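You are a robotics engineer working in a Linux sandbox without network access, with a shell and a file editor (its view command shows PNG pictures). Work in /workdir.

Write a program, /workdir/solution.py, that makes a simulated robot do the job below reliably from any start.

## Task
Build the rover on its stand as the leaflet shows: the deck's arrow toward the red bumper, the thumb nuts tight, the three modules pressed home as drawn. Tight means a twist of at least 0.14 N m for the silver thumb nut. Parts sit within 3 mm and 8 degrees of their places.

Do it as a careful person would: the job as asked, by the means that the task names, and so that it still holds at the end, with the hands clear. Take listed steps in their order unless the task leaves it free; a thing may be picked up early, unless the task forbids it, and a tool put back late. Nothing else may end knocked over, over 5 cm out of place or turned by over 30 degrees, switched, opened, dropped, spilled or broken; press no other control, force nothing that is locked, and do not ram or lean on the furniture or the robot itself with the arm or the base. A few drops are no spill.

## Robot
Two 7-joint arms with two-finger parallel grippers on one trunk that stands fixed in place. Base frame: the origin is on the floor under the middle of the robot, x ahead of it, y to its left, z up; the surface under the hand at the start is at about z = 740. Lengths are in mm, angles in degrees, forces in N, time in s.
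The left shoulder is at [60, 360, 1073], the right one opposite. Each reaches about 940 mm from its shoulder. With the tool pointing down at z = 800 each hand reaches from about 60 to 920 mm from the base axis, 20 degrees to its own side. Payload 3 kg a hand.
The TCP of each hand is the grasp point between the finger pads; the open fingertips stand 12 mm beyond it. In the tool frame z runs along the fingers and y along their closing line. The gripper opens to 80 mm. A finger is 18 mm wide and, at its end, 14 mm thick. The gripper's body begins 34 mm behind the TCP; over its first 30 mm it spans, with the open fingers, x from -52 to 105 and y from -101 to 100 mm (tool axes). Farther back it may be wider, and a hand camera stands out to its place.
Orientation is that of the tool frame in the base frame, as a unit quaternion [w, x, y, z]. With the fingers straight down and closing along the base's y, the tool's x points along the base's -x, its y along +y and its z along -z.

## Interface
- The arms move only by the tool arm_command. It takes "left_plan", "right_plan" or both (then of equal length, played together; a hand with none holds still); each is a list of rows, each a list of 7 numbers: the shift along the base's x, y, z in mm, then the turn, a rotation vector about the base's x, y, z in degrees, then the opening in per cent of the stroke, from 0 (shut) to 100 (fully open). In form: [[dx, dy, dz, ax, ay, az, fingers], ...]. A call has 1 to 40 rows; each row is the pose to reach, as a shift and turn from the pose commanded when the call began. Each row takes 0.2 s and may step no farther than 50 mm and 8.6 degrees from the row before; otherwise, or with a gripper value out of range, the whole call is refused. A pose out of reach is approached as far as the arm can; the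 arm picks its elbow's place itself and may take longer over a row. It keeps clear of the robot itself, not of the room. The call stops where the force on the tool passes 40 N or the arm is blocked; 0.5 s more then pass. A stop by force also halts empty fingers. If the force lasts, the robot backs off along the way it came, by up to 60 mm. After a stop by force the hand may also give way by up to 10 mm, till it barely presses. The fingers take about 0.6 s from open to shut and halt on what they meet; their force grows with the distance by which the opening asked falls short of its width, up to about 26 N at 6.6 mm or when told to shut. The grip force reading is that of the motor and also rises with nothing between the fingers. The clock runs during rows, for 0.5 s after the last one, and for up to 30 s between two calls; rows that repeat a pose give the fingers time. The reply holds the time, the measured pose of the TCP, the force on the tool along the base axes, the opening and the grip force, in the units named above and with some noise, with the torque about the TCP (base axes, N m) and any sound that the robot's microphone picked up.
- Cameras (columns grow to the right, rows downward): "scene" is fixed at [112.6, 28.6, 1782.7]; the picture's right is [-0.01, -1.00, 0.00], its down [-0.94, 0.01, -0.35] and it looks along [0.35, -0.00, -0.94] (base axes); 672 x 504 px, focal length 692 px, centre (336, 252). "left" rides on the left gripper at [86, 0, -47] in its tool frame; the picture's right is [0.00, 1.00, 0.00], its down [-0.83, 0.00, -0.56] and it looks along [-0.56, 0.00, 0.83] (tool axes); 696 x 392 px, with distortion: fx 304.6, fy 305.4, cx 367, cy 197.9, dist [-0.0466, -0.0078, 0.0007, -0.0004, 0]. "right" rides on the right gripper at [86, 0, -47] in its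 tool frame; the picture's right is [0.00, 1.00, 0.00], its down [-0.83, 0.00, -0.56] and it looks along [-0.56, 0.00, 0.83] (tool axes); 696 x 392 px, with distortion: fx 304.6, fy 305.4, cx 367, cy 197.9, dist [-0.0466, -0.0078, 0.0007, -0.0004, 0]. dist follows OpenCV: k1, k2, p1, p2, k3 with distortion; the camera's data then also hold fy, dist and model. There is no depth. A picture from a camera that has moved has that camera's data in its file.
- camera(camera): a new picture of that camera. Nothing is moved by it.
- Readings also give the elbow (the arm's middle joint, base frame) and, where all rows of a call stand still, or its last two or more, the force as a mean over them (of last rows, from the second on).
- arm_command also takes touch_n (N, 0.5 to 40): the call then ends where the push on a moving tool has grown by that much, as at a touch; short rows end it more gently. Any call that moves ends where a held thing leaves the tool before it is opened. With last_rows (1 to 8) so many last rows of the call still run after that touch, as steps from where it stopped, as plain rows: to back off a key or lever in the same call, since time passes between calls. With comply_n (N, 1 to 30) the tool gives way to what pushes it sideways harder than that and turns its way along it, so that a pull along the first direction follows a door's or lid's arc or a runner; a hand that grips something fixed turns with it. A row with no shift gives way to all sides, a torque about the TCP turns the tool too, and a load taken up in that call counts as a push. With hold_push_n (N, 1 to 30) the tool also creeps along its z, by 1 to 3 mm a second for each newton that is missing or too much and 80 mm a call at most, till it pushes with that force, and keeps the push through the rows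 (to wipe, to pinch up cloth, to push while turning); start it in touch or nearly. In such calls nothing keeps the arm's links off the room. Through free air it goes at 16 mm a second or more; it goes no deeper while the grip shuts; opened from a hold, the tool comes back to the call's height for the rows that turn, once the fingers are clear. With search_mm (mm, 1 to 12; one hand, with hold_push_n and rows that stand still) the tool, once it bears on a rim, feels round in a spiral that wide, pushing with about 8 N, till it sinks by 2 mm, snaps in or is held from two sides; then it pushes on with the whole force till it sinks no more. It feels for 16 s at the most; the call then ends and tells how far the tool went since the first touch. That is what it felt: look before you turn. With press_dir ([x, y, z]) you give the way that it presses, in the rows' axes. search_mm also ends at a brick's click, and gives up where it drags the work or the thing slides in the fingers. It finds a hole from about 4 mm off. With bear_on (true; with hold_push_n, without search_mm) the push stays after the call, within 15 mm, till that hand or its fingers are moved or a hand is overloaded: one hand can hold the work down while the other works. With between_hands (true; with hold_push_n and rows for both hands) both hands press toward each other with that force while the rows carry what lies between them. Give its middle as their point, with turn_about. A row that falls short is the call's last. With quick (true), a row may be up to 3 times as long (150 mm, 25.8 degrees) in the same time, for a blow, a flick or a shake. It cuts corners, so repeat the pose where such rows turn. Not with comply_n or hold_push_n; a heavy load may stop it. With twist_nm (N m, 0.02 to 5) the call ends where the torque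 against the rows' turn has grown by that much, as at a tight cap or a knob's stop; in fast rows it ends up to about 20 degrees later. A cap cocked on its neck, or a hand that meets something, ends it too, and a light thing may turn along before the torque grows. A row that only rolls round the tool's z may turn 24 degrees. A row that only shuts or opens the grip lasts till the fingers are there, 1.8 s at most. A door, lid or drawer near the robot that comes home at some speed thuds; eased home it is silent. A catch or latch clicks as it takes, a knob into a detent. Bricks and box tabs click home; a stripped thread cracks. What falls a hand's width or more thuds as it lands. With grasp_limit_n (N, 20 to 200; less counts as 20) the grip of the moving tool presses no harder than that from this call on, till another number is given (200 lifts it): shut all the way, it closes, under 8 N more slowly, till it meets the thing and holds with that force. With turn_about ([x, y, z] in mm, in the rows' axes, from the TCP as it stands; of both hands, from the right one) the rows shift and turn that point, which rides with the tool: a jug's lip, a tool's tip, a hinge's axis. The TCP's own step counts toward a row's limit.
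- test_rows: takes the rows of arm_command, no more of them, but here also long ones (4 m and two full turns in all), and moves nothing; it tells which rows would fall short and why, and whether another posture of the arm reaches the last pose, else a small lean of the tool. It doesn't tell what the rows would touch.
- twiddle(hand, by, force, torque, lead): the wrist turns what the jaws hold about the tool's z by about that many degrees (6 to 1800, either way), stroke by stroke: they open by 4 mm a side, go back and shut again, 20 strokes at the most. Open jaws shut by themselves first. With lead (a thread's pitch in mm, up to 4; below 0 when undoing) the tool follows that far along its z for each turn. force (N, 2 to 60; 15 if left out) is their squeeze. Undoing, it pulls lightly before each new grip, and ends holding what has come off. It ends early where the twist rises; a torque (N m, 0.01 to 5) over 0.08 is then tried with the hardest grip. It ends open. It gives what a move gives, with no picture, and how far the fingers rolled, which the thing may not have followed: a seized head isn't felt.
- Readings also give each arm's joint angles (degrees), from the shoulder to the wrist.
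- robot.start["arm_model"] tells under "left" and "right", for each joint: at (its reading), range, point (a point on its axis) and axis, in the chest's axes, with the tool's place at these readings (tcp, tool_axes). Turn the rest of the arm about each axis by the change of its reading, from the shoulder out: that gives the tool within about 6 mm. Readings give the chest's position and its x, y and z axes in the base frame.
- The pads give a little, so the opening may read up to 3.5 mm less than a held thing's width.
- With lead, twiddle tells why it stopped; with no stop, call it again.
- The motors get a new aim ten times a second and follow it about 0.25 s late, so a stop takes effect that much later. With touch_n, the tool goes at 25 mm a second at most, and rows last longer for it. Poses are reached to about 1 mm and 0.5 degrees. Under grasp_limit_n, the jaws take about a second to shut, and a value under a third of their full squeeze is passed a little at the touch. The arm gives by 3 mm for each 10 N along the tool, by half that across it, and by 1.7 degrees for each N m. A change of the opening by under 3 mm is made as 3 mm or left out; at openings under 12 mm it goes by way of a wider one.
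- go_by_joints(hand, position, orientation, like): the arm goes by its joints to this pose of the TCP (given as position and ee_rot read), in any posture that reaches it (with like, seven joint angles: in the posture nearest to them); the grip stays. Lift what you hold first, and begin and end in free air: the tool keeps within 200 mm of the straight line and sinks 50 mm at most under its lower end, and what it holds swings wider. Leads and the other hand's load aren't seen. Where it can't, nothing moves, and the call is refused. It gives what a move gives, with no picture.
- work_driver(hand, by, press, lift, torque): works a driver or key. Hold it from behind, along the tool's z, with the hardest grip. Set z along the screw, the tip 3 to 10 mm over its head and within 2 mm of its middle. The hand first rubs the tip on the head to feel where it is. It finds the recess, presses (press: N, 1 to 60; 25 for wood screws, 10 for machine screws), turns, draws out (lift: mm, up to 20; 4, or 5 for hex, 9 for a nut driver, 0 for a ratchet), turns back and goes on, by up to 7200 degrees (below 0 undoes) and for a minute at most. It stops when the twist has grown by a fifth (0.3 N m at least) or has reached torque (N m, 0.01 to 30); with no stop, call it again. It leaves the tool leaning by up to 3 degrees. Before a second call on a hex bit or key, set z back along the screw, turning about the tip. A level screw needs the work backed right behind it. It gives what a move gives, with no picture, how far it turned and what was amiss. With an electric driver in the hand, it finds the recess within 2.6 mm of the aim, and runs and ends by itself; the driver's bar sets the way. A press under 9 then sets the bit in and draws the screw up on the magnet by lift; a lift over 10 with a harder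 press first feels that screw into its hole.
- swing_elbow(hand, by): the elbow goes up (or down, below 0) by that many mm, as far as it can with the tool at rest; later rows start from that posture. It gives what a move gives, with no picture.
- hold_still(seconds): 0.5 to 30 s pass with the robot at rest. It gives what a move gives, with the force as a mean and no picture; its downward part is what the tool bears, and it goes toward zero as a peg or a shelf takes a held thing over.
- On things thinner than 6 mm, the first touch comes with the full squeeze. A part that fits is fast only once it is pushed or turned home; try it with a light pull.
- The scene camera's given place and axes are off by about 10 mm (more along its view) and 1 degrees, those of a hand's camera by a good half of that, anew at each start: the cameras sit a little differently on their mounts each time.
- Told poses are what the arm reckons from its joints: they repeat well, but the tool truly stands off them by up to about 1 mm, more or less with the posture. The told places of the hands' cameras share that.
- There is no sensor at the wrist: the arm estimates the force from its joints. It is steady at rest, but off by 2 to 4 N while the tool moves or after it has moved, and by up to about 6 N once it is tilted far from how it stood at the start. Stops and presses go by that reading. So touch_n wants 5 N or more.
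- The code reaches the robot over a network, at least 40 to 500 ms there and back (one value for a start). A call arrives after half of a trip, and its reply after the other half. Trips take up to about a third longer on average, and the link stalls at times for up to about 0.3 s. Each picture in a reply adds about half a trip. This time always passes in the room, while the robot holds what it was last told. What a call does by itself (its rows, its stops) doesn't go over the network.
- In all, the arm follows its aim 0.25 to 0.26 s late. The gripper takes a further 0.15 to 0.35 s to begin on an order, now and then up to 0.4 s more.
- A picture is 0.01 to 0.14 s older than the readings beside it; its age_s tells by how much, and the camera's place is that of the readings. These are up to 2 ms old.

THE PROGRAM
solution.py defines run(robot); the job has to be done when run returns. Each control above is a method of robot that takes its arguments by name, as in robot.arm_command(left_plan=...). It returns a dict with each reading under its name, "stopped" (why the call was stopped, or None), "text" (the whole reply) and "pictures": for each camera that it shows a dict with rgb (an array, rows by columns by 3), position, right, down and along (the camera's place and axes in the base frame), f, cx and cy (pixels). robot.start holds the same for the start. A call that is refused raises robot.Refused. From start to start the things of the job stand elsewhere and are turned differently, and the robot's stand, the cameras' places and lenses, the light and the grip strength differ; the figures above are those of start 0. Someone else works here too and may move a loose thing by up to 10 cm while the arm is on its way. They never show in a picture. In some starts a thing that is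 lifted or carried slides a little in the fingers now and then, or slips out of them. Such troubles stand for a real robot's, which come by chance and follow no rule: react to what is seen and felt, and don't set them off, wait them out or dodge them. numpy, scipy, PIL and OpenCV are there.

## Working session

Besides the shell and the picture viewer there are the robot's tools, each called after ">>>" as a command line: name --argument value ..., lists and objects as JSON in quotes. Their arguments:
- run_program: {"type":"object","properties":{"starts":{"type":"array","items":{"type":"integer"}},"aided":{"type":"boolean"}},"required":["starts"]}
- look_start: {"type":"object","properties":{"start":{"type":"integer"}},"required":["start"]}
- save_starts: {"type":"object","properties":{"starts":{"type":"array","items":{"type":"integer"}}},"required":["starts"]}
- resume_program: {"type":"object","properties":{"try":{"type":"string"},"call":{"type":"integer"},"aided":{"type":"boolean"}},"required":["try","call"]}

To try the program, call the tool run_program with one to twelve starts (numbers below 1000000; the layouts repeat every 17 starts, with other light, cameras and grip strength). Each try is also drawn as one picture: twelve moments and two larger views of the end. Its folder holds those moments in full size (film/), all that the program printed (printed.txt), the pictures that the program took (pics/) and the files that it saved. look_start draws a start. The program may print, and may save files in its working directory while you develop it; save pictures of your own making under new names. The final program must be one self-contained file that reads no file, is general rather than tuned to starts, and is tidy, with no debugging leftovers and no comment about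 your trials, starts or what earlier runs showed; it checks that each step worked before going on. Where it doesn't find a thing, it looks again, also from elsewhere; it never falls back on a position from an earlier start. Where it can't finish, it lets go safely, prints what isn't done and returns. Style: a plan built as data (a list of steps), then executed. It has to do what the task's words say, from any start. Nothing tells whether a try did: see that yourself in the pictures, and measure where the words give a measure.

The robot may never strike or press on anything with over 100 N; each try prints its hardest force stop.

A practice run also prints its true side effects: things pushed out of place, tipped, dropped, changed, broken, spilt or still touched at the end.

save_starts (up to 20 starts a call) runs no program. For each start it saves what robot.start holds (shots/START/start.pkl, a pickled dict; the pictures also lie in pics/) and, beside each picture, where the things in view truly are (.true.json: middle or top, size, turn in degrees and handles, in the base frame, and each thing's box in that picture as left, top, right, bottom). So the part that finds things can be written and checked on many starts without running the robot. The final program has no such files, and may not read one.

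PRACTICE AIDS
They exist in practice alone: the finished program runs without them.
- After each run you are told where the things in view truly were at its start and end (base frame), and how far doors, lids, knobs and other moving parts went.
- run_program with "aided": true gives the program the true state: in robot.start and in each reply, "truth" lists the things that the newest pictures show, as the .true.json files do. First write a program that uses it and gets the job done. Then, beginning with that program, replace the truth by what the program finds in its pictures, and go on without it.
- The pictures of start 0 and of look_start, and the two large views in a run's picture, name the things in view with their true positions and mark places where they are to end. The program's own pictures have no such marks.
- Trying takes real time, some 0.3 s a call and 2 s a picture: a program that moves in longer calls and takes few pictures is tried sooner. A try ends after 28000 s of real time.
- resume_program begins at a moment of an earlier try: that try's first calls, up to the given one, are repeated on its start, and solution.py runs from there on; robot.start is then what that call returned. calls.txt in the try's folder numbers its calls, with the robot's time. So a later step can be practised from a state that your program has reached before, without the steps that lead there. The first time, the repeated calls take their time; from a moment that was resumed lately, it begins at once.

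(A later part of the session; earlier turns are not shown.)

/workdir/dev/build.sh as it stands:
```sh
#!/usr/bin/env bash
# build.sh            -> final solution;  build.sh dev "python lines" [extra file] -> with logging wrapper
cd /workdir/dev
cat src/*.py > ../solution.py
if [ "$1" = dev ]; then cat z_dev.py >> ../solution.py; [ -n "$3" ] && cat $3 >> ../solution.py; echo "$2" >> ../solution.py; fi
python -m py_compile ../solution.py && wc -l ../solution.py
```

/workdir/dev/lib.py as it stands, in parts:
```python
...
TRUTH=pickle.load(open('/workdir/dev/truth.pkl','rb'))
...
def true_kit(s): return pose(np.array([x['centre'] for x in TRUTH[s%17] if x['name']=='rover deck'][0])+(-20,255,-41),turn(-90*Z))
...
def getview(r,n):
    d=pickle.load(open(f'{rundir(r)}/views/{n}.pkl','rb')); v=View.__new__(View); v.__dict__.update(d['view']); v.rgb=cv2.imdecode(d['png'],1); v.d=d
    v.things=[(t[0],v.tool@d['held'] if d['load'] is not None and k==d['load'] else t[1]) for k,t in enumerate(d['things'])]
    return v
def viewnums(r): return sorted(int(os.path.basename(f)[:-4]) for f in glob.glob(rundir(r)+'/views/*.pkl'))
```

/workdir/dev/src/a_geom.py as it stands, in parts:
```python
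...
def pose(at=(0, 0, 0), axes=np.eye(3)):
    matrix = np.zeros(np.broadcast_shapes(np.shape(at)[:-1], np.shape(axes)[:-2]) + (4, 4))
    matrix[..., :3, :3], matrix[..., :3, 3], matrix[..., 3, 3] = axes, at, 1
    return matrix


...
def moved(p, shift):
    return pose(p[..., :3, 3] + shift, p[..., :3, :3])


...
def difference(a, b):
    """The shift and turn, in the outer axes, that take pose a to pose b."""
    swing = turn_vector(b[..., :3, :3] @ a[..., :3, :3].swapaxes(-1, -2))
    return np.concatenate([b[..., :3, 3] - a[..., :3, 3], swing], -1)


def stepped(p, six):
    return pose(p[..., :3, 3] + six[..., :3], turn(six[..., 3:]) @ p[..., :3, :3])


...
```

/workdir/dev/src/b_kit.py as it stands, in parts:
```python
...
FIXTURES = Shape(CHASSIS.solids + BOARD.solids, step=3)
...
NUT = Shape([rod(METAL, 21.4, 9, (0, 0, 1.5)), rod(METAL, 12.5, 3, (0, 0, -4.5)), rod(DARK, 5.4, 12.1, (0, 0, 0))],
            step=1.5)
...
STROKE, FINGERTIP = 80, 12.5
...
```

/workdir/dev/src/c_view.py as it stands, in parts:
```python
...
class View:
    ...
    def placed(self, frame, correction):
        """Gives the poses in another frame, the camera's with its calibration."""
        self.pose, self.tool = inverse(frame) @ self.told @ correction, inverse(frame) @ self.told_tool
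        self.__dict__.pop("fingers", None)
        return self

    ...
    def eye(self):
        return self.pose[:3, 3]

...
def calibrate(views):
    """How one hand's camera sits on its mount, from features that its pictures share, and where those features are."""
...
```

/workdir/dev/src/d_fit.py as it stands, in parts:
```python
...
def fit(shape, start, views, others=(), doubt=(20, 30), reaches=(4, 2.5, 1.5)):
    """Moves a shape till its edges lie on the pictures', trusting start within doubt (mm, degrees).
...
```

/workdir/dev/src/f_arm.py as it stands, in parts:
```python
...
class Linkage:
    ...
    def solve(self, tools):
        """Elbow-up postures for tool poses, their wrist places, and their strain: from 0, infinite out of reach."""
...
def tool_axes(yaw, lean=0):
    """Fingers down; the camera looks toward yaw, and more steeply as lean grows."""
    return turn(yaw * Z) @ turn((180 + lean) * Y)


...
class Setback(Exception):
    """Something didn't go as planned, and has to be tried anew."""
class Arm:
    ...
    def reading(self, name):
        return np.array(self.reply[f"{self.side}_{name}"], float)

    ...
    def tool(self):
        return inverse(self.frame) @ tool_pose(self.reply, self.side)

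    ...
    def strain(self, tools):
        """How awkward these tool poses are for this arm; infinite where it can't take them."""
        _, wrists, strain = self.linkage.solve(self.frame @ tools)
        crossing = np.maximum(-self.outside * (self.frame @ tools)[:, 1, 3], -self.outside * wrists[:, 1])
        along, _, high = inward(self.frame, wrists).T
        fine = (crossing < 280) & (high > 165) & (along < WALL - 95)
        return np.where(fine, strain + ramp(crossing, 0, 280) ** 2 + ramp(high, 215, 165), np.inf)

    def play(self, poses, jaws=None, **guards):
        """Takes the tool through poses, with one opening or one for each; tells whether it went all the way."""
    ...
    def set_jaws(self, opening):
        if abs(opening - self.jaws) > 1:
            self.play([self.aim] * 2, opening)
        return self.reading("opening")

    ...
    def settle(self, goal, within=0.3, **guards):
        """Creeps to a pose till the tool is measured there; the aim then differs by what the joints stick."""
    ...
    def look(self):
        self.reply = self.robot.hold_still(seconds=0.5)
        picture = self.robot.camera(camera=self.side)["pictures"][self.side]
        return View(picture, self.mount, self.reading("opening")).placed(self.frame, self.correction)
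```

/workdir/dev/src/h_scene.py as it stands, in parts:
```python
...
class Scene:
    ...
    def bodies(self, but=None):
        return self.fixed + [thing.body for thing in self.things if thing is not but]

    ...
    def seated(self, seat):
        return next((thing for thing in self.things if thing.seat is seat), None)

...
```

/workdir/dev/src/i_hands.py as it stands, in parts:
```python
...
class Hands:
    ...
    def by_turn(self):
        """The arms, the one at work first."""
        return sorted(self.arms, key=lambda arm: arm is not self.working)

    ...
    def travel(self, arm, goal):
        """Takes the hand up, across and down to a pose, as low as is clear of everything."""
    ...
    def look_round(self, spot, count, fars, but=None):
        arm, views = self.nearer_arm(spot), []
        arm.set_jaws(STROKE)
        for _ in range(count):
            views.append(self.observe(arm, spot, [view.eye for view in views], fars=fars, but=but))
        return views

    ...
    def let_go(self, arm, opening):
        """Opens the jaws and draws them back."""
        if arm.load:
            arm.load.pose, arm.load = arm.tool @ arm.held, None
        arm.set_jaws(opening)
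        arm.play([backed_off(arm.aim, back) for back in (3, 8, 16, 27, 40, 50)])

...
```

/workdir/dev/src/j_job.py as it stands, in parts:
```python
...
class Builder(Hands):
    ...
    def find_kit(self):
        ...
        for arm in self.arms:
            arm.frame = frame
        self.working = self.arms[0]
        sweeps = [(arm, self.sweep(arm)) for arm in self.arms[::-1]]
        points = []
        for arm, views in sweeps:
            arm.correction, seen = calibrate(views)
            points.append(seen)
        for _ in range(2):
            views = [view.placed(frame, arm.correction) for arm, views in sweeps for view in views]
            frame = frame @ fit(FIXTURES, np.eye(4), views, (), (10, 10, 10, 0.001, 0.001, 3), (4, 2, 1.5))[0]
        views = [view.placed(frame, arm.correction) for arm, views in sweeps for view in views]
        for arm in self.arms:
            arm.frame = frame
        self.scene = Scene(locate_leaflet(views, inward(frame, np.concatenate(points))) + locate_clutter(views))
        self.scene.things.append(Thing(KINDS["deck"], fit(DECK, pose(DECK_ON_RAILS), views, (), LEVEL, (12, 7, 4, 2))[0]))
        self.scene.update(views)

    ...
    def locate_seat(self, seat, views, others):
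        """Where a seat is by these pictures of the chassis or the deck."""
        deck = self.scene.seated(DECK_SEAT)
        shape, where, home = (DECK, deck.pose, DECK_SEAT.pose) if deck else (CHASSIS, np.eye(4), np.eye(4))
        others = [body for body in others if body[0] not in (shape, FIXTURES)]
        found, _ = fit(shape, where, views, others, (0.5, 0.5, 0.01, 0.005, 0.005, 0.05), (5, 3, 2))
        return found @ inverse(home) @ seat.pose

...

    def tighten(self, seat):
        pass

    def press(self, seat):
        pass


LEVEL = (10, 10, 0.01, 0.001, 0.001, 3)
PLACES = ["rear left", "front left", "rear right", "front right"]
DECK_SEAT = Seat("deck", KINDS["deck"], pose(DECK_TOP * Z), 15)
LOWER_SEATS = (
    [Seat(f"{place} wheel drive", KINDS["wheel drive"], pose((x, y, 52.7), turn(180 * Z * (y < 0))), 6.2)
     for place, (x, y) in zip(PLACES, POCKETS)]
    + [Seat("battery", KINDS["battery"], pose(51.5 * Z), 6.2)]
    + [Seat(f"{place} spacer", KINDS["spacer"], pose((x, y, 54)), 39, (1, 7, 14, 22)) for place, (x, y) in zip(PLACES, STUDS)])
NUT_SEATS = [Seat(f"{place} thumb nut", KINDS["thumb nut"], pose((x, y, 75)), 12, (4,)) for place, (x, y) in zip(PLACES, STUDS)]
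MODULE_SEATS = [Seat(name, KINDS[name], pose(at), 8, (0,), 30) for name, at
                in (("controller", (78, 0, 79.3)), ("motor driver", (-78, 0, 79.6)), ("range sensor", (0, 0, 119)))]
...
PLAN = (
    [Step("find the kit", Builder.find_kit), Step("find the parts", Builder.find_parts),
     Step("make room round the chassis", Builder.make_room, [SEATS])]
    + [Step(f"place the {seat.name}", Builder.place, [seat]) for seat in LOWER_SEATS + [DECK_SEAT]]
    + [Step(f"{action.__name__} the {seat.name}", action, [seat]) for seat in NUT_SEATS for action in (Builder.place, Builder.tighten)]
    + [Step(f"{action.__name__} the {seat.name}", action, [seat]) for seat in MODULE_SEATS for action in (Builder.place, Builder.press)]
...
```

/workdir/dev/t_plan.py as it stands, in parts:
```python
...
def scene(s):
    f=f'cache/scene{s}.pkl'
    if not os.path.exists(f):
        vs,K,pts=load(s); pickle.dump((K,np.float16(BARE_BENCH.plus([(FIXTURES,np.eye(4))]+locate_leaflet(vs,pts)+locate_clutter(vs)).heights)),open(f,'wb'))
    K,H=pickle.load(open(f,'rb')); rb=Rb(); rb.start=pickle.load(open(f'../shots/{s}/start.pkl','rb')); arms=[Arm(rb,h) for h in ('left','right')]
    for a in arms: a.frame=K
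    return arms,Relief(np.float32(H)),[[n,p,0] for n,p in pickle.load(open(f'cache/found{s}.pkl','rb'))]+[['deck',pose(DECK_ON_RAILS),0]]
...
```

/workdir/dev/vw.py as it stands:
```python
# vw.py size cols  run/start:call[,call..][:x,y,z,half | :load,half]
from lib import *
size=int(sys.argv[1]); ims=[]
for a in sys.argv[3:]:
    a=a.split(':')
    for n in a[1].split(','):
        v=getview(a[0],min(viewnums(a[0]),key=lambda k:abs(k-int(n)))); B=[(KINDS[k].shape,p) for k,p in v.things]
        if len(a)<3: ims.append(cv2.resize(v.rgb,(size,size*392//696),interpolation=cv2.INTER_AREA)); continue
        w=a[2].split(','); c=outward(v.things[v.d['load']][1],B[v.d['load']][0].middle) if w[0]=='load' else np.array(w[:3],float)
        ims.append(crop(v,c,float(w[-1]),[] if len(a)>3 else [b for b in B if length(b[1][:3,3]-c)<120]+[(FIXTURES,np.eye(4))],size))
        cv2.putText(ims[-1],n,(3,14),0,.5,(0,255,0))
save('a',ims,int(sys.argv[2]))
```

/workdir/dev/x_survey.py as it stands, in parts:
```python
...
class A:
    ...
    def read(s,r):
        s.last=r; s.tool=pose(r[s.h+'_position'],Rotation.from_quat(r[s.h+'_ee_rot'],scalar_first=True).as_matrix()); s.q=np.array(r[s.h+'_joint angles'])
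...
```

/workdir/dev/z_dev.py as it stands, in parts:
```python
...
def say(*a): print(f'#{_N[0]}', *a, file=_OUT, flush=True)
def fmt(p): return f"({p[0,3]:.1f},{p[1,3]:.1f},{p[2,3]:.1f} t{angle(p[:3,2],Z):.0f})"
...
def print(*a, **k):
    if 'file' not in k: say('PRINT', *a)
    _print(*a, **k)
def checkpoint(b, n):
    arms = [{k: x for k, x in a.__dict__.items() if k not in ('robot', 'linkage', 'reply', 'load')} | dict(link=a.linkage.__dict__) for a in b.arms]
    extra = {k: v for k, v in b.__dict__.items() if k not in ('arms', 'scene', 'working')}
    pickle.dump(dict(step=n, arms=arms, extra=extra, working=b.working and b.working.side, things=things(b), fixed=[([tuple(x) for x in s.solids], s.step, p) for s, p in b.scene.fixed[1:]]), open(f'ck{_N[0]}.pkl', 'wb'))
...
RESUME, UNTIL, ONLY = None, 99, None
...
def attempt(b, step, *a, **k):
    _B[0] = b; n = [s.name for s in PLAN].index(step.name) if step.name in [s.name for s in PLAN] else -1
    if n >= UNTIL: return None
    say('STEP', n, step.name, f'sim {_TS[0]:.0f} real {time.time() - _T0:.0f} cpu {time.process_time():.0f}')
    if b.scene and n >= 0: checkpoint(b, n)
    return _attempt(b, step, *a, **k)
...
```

```bash
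cd /workdir/dev && python - <<'E'
from lib import *
for r in ('9/11',):
    vs=[getview(r,n) for n in viewnums(r)[2:26]]; C={s:calibrate([v for v in vs if v.d['side']==s])[0] for s in ('left','right')}
    for sh in [(6,-9,0),(15,10,0),(-18,5,0),(0,-22,0)]:
        F=moved(true_kit(11),sh); t=time.time()
        for rs in [(28,18,11,7),(4,2,1.5)]:
            P,s=fit(FIXTURES,np.eye(4),[v.placed(F,C[v.d['side']]) for v in vs],(),(10,10,10 if len(rs)==3 else .01,.001,.001,3),rs); F=F@P
        print(difference(true_kit(11),F),s,time.time()-t)
print([s for s in range(17) if any(x['name']=='range sensor' for x in TRUTH[s])],[x for s in range(17) for x in TRUTH[s] if x['name']=='range sensor'][:1])
E
python - <<'E'
p='src/j_job.py'; s=open(p).read()
s=s.replace('''        for _ in range(2):
            views = [view.placed(frame, arm.correction) for arm, views in sweeps for view in views]
            frame = frame @ fit(FIXTURES, np.eye(4), views, (), (10, 10, 10, 0.001, 0.001, 3), (4, 2, 1.5))[0]
''','''        for doubt, reaches in ((LEVEL, (28, 18, 11, 7)), ((10, 10, 10, 0.001, 0.001, 3), (4, 2, 1.5))):
            views = [view.placed(frame, arm.correction) for arm, views in sweeps for view in views]
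            shift, share = fit(FIXTURES, np.eye(4), views, (), doubt, reaches)
            frame = frame @ shift
        if share < 0.4:
            raise Setback("the pictures don't agree on where the kit is")
''')
s=s.replace('''    def tighten(self, seat):
        pass
''','''    def tighten(self, seat):
        """Turns a nut down in long strokes of the wrist till the twist says that it is tight."""
        nut, width = self.scene.seated(seat), 2 * NUT.high[0]
        tools = pose(seat.pose[:3, 3] + (FINGERTIP + 2) * Z, np.array([tool_axes(yaw) for yaw in range(0, 360, 6)]))
        options = []
        for arm in self.by_turn():
            joints, way = arm.linkage.solve(arm.frame @ tools)[0][:, 6], arm.linkage.axes[6] @ arm.linkage.tool[:3, 2]
            wound_back = abs(joints - (arm.linkage.low[6] + 20 if way > 0 else arm.linkage.high[6] - 20))
            options.append((np.median(arm.strain(tools)) + 0.5 * len(options), arm, tools[wound_back.argmin()]))
        _, arm, start = min(options, key=lambda option: option[0])
        self.travel(arm, moved(start, 25 * Z))
        arm.set_jaws(width + 6)
        start = moved(start, self.locate_seat(seat, [arm.look()], self.scene.bodies())[:3, 3] - seat.pose[:3, 3])
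        if not arm.settle(start, 0.5, touch_n=14):
            raise Setback("the fingers met something beside the thumb nut")
        return arm, start
''')
open(p,'w').write(s)
p='z_dev.py'; s=open(p).read()
s=s.replace("    if n >= UNTIL: return None\n","    if n == UNTIL: checkpoint(b, n)\n    if n >= UNTIL: return None\n")
open(p,'w').write(s)
E
cat > x_nut.py <<'E'
def ONLY(b):
    attempt(b,PLAN[13]); arm,start=b.tighten(NUT_SEATS[0])
    def at(deg,dz=0): return stepped(start,np.r_[0,0,-dz,0,0,-deg])
    def yaw(): return -difference(start,arm.tool)[5]%360
    def back():
        a=yaw(); arm.play([arm.tool]*2,27.4); n=int(np.ceil(a/23)); arm.play([at(a)]+[at(a*(1-(k+1)/n)) for k in range(n)])
    for s in range(9):
        arm.set_jaws(0); ok=arm.play([at(0,1.5)]+[at(23.5*(k+1),1.5) for k in range(12)],twist_nm=0.2)
        say('STROKE',s,ok,round(yaw()),arm.reading('wrist_torque')*10,arm.reading('wrist_force'),fmt(arm.tool))
        back()
        if s in (0,3,6): arm.look()
    arm.set_jaws(0)
    for a in (3,6,12,24,48):
        arm.play([at(a)]*3); say('SLOW',a,round(yaw(),1),arm.reading('wrist_torque')*10)
    back(); b.let_go(arm,27.4); arm.look()
    for k in (21,23,25): attempt(b,PLAN[k],2); b.look_round(PLAN[k].arguments[0].pose[:3,3],2,(150,190))
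E
bash build.sh dev 'RESUME="/workdir/runs/009_start0/ck407.pkl"' x_nut.py
```

```text
[ 0.05 -0.87  0.21 -0.    0.    0.06] 0.8322330029093451 1.828111171722412
[ 0.05 -0.87  0.21 -0.    0.    0.06] 0.8320985366915362 1.8315415382385254
[ 0.05 -0.87  0.21 -0.    0.    0.06] 0.8322332992098448 2.148768663406372
[ 0.05 -0.87  0.21 -0.    0.    0.06] 0.8323002724284236 1.9262962341308594
[16] [{'name': 'range sensor', 'centre': [491.0, -317.0, 760.0], 'size': [19.0, 46.0, 30.0], 'yaw': -78.0, 'tilt': 102, 'foot_top_z': [748.0, 773.0]}]
1910 ../solution.py
```

>>> resume_program --try "009_start0" --call 407 --aided true

```text
start 0: the program ran to its end; ended at 1129 s after 228 calls; force stops 0; side effects: none; picture: runs/010_start0/film.png
truly, at the start (base frame, mm): wheel drive middle [543.0, 297.0, 768.0], turned -74.0 degrees; wheel drive middle [450.0, 284.0, 768.0], turned -122.0 degrees; wheel drive middle [660.0, 140.0, 763.0], turned -35.0 degrees; wheel drive middle [426.0, 184.0, 768.0], turned 38.0 degrees; rover battery middle [467.0, 25.0, 757.0], turned -18.0 degrees; deck spacer middle [371.0, -132.0, 760.0], turned -82.0 degrees; deck spacer middle [627.0, -137.0, 760.0], turned -90.0 degrees; deck spacer middle [478.0, -243.0, 760.0], turned -12.0 degrees; deck spacer middle [693.0, -418.0, 752.0], turned 34.0 degrees; rover deck middle [578.0, -323.0, 781.0], turned -90.0 degrees; silver thumb nut middle [352.0, 109.0, 750.0], turned 91.0 degrees; silver thumb nut middle [405.0, -285.0, 754.0], turned -3.0 degrees; silver thumb nut middle [427.0, -137.0, 754.0], turned -80.0 degrees; silver thumb nut middle [500.0, -105.0, 754.0], turned 88.0 degrees; motor driver middle [494.0, -294.0, 757.0], turned 31.0 degrees; rover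 controller middle [483.0, -177.0, 754.0], turned -7.0 degrees
truly, at the end (base frame, mm): wheel drive middle [592.0, -152.0, 793.0], turned 90.0 degrees; wheel drive middle [525.0, -152.0, 793.0], turned -90.0 degrees; wheel drive middle [525.0, 16.0, 793.0], turned -90.0 degrees; wheel drive middle [592.0, 16.0, 793.0], turned 90.0 degrees; rover battery middle [559.0, -68.0, 793.0], turned 90.0 degrees; deck spacer middle [523.0, -28.0, 794.0], turned -138.0 degrees; deck spacer middle [595.0, -28.0, 794.0], turned 29.0 degrees; deck spacer middle [523.0, -108.0, 794.0], turned 3.0 degrees; rover deck middle [559.0, -68.0, 827.0], turned -91.0 degrees; silver thumb nut middle [352.0, 109.0, 750.0], turned 91.0 degrees; silver thumb nut middle [405.0, -285.0, 754.0], turned -3.0 degrees; silver thumb nut middle [594.0, -28.0, 815.0], turned 141.0 degrees; silver thumb nut middle [383.0, 2.0, 754.0], turned 36.0 degrees; motor driver middle [559.0, 10.0, 821.0], turned -90.0 degrees; rover controller middle [559.0, -185.0, 792.0], turned -88.0 degrees; range sensor middle [559.0, -70.0, 856.0], turned -90.0 degrees
place the range sensor: the range sensor lies otherwise than it seemed
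```

```bash
cd /workdir && grep "STROKE\|SLOW\|NOTE\|TAKE\|sink\|held\|refind\|STEP\|END\|confirm" runs/010_start0/log.txt | cut -c1-190; grep "op [0-9.]* [12][0-9]\." runs/010_start0/log.txt | grep -o "op [0-9]*\.[0-9]" | uniq | tr '\n' ' ' | tail -c 300; grep look runs/010_start0/log.txt | cut -d' ' -f1 | tr '\n' ' '
```

```text
#407 STEP 13 place the rear left thumb nut sim 0 real 519 cpu 1
#407 TAKE thumb nut (69.1,-131.5,13.9 t4) right c0.4 w21 op35/35 3/8 -> (-40.0,36.0,79.0 t0)
#415   confirm thumb nut 0.73/0.74 -0.5 0.4 0.0 3.1 3.6 -0.1
#415  refind -0.5 0.4 0.0 3.8 1.7 -0.1
#424  held -0.0 0.0 -0.4 -0.0 0.1 0.0
#426  sink 6.0 lag 0.2 part (-40.0,36.1,83.3 t0) F [-0.7  0.2  0.8]
#427  sink 5.3 lag 1.8 part (-40.0,36.3,79.8 t0) F [-2.6 -1.1  5.6]
#440 STROKE 0 True 282 [-0.1 -0.9 -0.7] [-5.1 -1.   1.8] (-39.8,36.4,88.8 t180)
#446 STROKE 1 True 282 [ 0.2 -0.8 -0.2] [-4.4 -2.6 -0.1] (-39.3,36.6,88.6 t180)
#450 STROKE 2 True 282 [ 0.4 -0.5 -0.5] [-3.8 -1.9  1.9] (-40.3,36.4,88.7 t180)
#454   NOTE ['stopped in row 7 (right hand): the torque grew by the amount asked; the commanded pose is now the measured one']
#454 STROKE 3 False 90 [-1.5 -1.7  0. ] [-0.7 -1.3  1.1] (-39.3,36.6,89.3 t180)
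#460 STROKE 4 True 282 [ 0.2 -1.2  0.3] [-3.9 -2.1  1.6] (-39.6,36.5,88.6 t180)
#464   NOTE ['stopped in row 4 (right hand): the torque grew by the amount asked; the commanded pose is now the measured one']
#464 STROKE 5 False 18 [-0.6 -0.2 -1.5] [-0.1  0.8  0.8] (-40.0,36.8,89.4 t180)
#468 STROKE 6 True 282 [ 0.4 -1.   0.8] [-2.4 -2.4 -0.9] (-40.3,35.8,88.1 t180)
#474 STROKE 7 True 282 [ 0.3 -1.1 -0.7] [-5.2 -1.3  3. ] (-40.5,35.8,88.6 t180)
#478 STROKE 8 True 282 [-0.5  1.2 -0.8] [-4.6 -1.9  1.9] (-39.8,36.3,88.5 t180)
#482 SLOW 3 2.9 [-0.1 -0.6  0.6]
#483 SLOW 6 6.0 [-0.3 -0.8  0. ]
#484 SLOW 12 12.0 [1.  1.9 0.1]
#485 SLOW 24 23.9 [ 0.1  0.7 -1.8]
#486 SLOW 48 48.1 [ 1.6  0.1 -0.2]
#491 STEP 21 place the controller sim 882 real 771 cpu 3
#491 TAKE controller (-11.0,-164.7,17.8 t3) right c0.1 w21 op35/35 3/0 -> (78.0,0.0,79.3 t0)
#500   confirm controller 1.02/0.76 0.5 0.6 0.2 0.1 -0.9 -2.1
#500  refind 0.5 0.6 0.2 0.1 -0.9 -2.1
#509  held 0.0 0.2 -0.2 0.0 0.3 0.2
#511  sink 4.0 lag 3.0 part (79.4,1.0,88.1 t0) F [ 0.5 -1.4  4.2]
#512  sink 4.0 lag 3.5 part (79.2,1.5,87.6 t0) F [-2.7 -2.9 13.2]
#513  sink 4.0 lag 3.6 part (79.3,2.0,87.2 t0) F [-5.6 -5.2 21. ]
#514  sink 4.0 lag 1.7 part (80.1,2.3,84.9 t0) F [-5.8 -6.3 23.3]
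#526 STEP 23 place the motor driver sim 945 real 842 cpu 5
#526 TAKE motor driver (226.2,-64.4,17.5 t30) right c0.8 w40 op54/54 23/8 -> (-78.0,0.0,79.6 t0)
#534   confirm motor driver 1.94/0.77 -0.2 -0.1 -0.1 0.1 -0.4 -0.2
#534  refind -0.2 -0.1 -0.1 0.1 -0.4 -0.2
#547  held -0.1 0.3 -0.9 0.2 0.5 -0.0
#553  sink 4.0 lag 2.0 part (-77.6,0.3,87.2 t0) F [-1. -2.  5.]
#554  sink 4.0 lag 2.4 part (-77.9,0.5,85.7 t0) F [-2.6 -3.1 11.1]
#555  sink 4.0 lag 2.5 part (-79.2,0.7,84.1 t0) F [-3.5 -1.6 14.1]
#556   NOTE ['heard: snap']
#556  sink 4.0 lag 1.1 part (-79.2,0.6,81.2 t0) F [-1.9 -0.3 14.6]
#568 STEP 25 place the range sensor sim 1012 real 926 cpu 6
#568 TAKE range sensor (271.1,113.8,6.8 t91) right c7.4 w30 op44/44 1/0 -> (293.8,26.2,14.0 t90)
#577   confirm range sensor 1.89/0.61 -0.1 0.2 -0.4 -0.7 -0.5 -0.2
#577  refind -0.4 -0.1 0.2 -0.3 1.6 -1.3
#586  held -1.5 -0.2 0.5 2.5 -0.8 0.1
#587   NOTE ["stopped in row 5 (right hand): the force on the tool changed by as much as was asked; the commanded pose now lies on the row's line, as far along as the tool got"]
#589 TAKE range sensor (293.9,28.5,24.8 t88) right c2.5 w46 op60/60 50/38 -> (-0.0,-0.0,119.0 t0)
#597   confirm range sensor 0.79/0.30 0.9 -1.4 -0.9 -6.0 0.5 -1.4
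#597  refind 0.9 -3.5 -11.4 -1.5 3.8 -8.0
#598 TAKE range sensor (294.8,25.0,13.4 t92) right c4.5 w46 op60/60 47/45 -> (0.0,-0.0,119.0 t0)
#605   confirm range sensor 1.87/0.66 0.4 0.2 0.5 0.4 -2.5 0.0
#605  refind 0.4 0.2 0.5 0.4 -2.5 0.0
#614  held -0.0 0.3 -1.0 -0.1 -0.1 0.1
#620  sink 4.0 lag 2.2 part (0.5,0.3,126.7 t0) F [-2.  -0.3  3.1]
#621  sink 4.0 lag 2.8 part (0.3,0.4,125.6 t0) F [-1.9 -0.3 10.1]
#622  sink 4.0 lag 2.7 part (0.5,0.1,124.3 t1) F [-2.9 -0.4 14.7]
#623   NOTE ['heard: snap']
#623  sink 4.0 lag 0.2 part (0.5,0.2,120.5 t1) F [-2.3 -0.8 15.4]
#635 END sim 1128 real 1048 cpu 11 mem 331
op 21.1 op 20.7 op 21.1 op 20.4 op 20.1 op 20.4 op 20.7 op 20.4 op 20.1 op 20.7 op 20.4 op 20.1 op 39.1 op 38.8 op 29.6 op 45.2 #412 #415 #424 #431 #436 #444 #458 #472 #491 #496 #500 #509 #519 #523 #526 #529 #534 #547 #561 #565 #568 #572 #577 #586 #592 #597 #601 #605 #614 #628 #632 #635 
```

View /workdir/runs/010_start0/film.png

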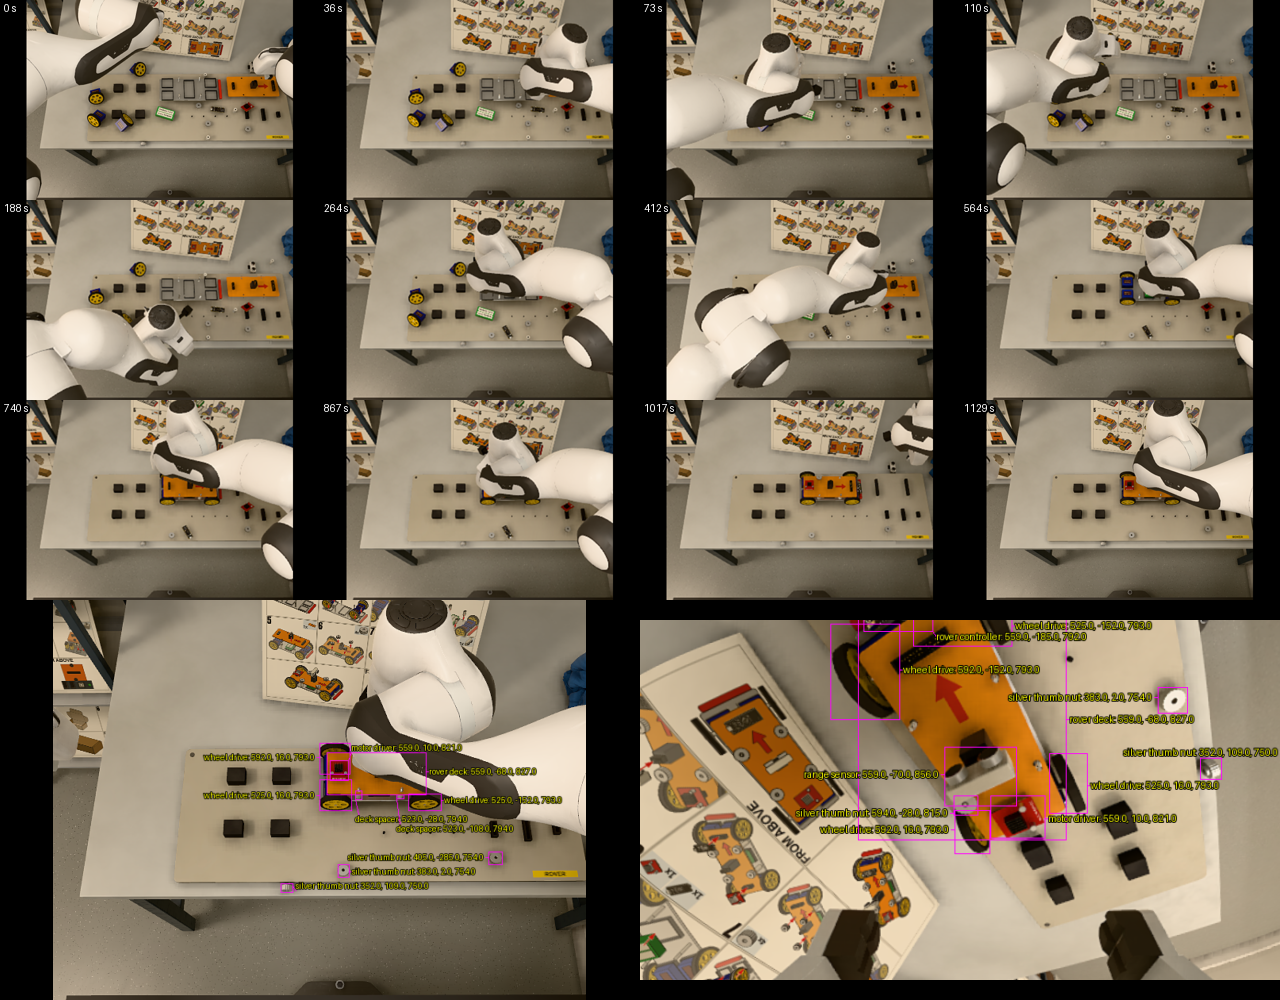

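```bash
cd /workdir/dev && grep -i "^tw" ../runs/006_start0/printed.txt | cut -c1-420; grep -n "twiddle" ../runs/006_start0/solution.py; grep "^#509\|^#547\|^#614\|^#436" ../runs/010_start0/log.txt | grep -v "  \. " | cut -c1-100; python vw.py 300 4 10/0:436,458,472,491:-40,36,78,22 10/0:509:78,0,88,40 10/0:547:-78,0,88,40 10/0:614:0,0,125,40 10/0:586:load,40 10/0:561,565:-78,0,78,35 10/0:632,635:0,0,115,35
```

```text
twiddle t 329.4 [521.5, -107.4, 829.1] F [-1.0, -1.7, -0.5] M [0.14, -0.12, -0.05] op 33.7 0.0 q7 106.6 ['stops so far: 1, the hardest at 50 N', 'fingers rolled: 720.0', 'strokes: 5'] real 70.1
twiddle t 380.2 [521.4, -108.3, 826.7] F [0.6, 0.0, -0.8] M [-0.21, -0.03, -0.01] op 32.6 0.0 q7 107.0 ['stops so far: 1, the hardest at 50 N', 'fingers rolled: 720.0', 'strokes: 5'] real 68.9
twiddle t 429.0 [520.8, -107.5, 824.9] F [1.0, -0.9, -0.8] M [0.1, 0.07, 0.01] op 32.6 0.0 q7 30.3 ['stops so far: 1, the hardest at 50 N', 'fingers rolled: 488.0', 'strokes: 5', 'stopped: the twist at the wrist rose to the torque asked for'] real 75.8
80:        b.t=time.time(); b.last=robot.twiddle(hand='right',by=720,lead=1.0,torque=0.2); b.say('right','twiddle'); b.snap('right','tw%d'%i)
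#436   look
#436   fit locate_seat 0.73 -0.0 0.9 -0.0 -0.0 0.0 -0.0
#436  seat -0.0 0.9 -0.0 -0.0 0.0 -0.0
#509   look
#509   fit study_load 0.59 0.0 0.2 -0.2 0.0 0.3 0.2
#509   fit study_load 0.61 1.4 0.1 -1.1 0.1 1.0 0.4
#509  held 0.0 0.2 -0.2 0.0 0.3 0.2
#509   fit locate_seat 0.48 1.1 0.9 -0.0 0.0 -0.0 -0.0
#509  seat 1.1 0.9 -0.0 0.0 -0.0 -0.0
#547   look
#547   fit study_load 0.74 -0.1 0.3 -0.9 0.2 0.5 -0.0
#547   fit study_load 0.76 -0.6 0.3 -0.5 0.4 0.5 0.0
#547  held -0.1 0.3 -0.9 0.2 0.5 -0.0
#547   fit locate_seat 0.51 -0.1 0.0 0.0 -0.0 -0.0 0.0
#547  seat -0.1 0.0 -0.0 -0.0 -0.0 0.0
#614   look
#614   fit study_load 0.75 -0.0 0.3 -1.0 -0.1 -0.1 0.1
#614   fit study_load 0.61 -2.2 0.4 1.0 0.4 4.0 0.1
#614  held -0.0 0.3 -1.0 -0.1 -0.1 0.1
#614   fit locate_seat 0.55 0.0 -0.2 0.0 -0.0 0.0 -0.0
#614  seat 0.0 -0.2 0.0 -0.0 0.0 -0.0
```

View /workdir/v/a.jpg

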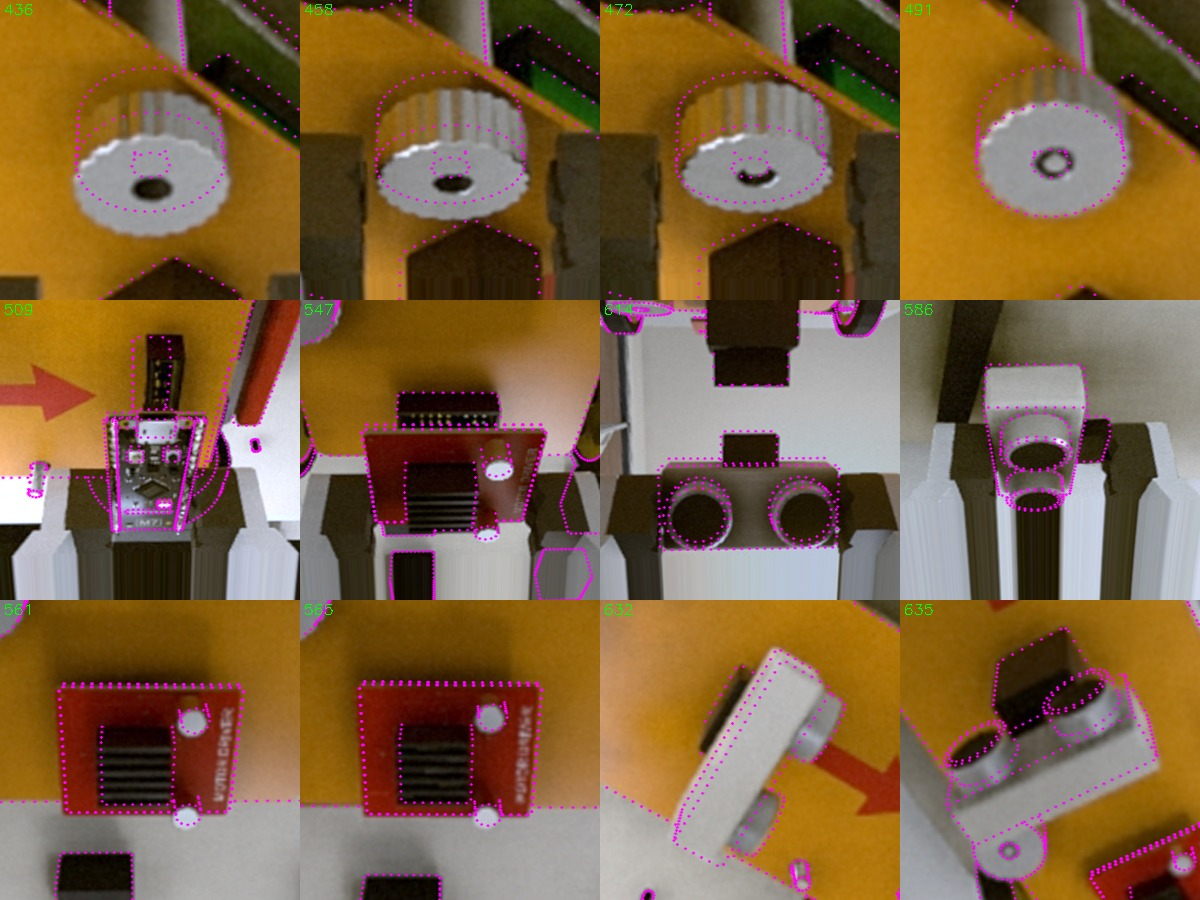

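```bash
cd /workdir; wc -l dev/src/*.py dev/z_dev.py; cat dev/build.sh
```

```text
   260 dev/src/a_geom.py
   146 dev/src/b_kit.py
   186 dev/src/c_view.py
    57 dev/src/d_fit.py
   277 dev/src/e_find.py
   163 dev/src/f_arm.py
   195 dev/src/g_plan.py
    80 dev/src/h_scene.py
   204 dev/src/i_hands.py
   238 dev/src/j_job.py
    87 dev/z_dev.py
  1893 total
#!/usr/bin/env bash
# build.sh            -> final solution;  build.sh dev "python lines" [extra file] -> with logging wrapper
cd /workdir/dev
cat src/*.py > ../solution.py
if [ "$1" = dev ]; then cat z_dev.py >> ../solution.py; [ -n "$3" ] && cat $3 >> ../solution.py; echo "$2" >> ../solution.py; fi
python -m py_compile ../solution.py && wc -l ../solution.py
```

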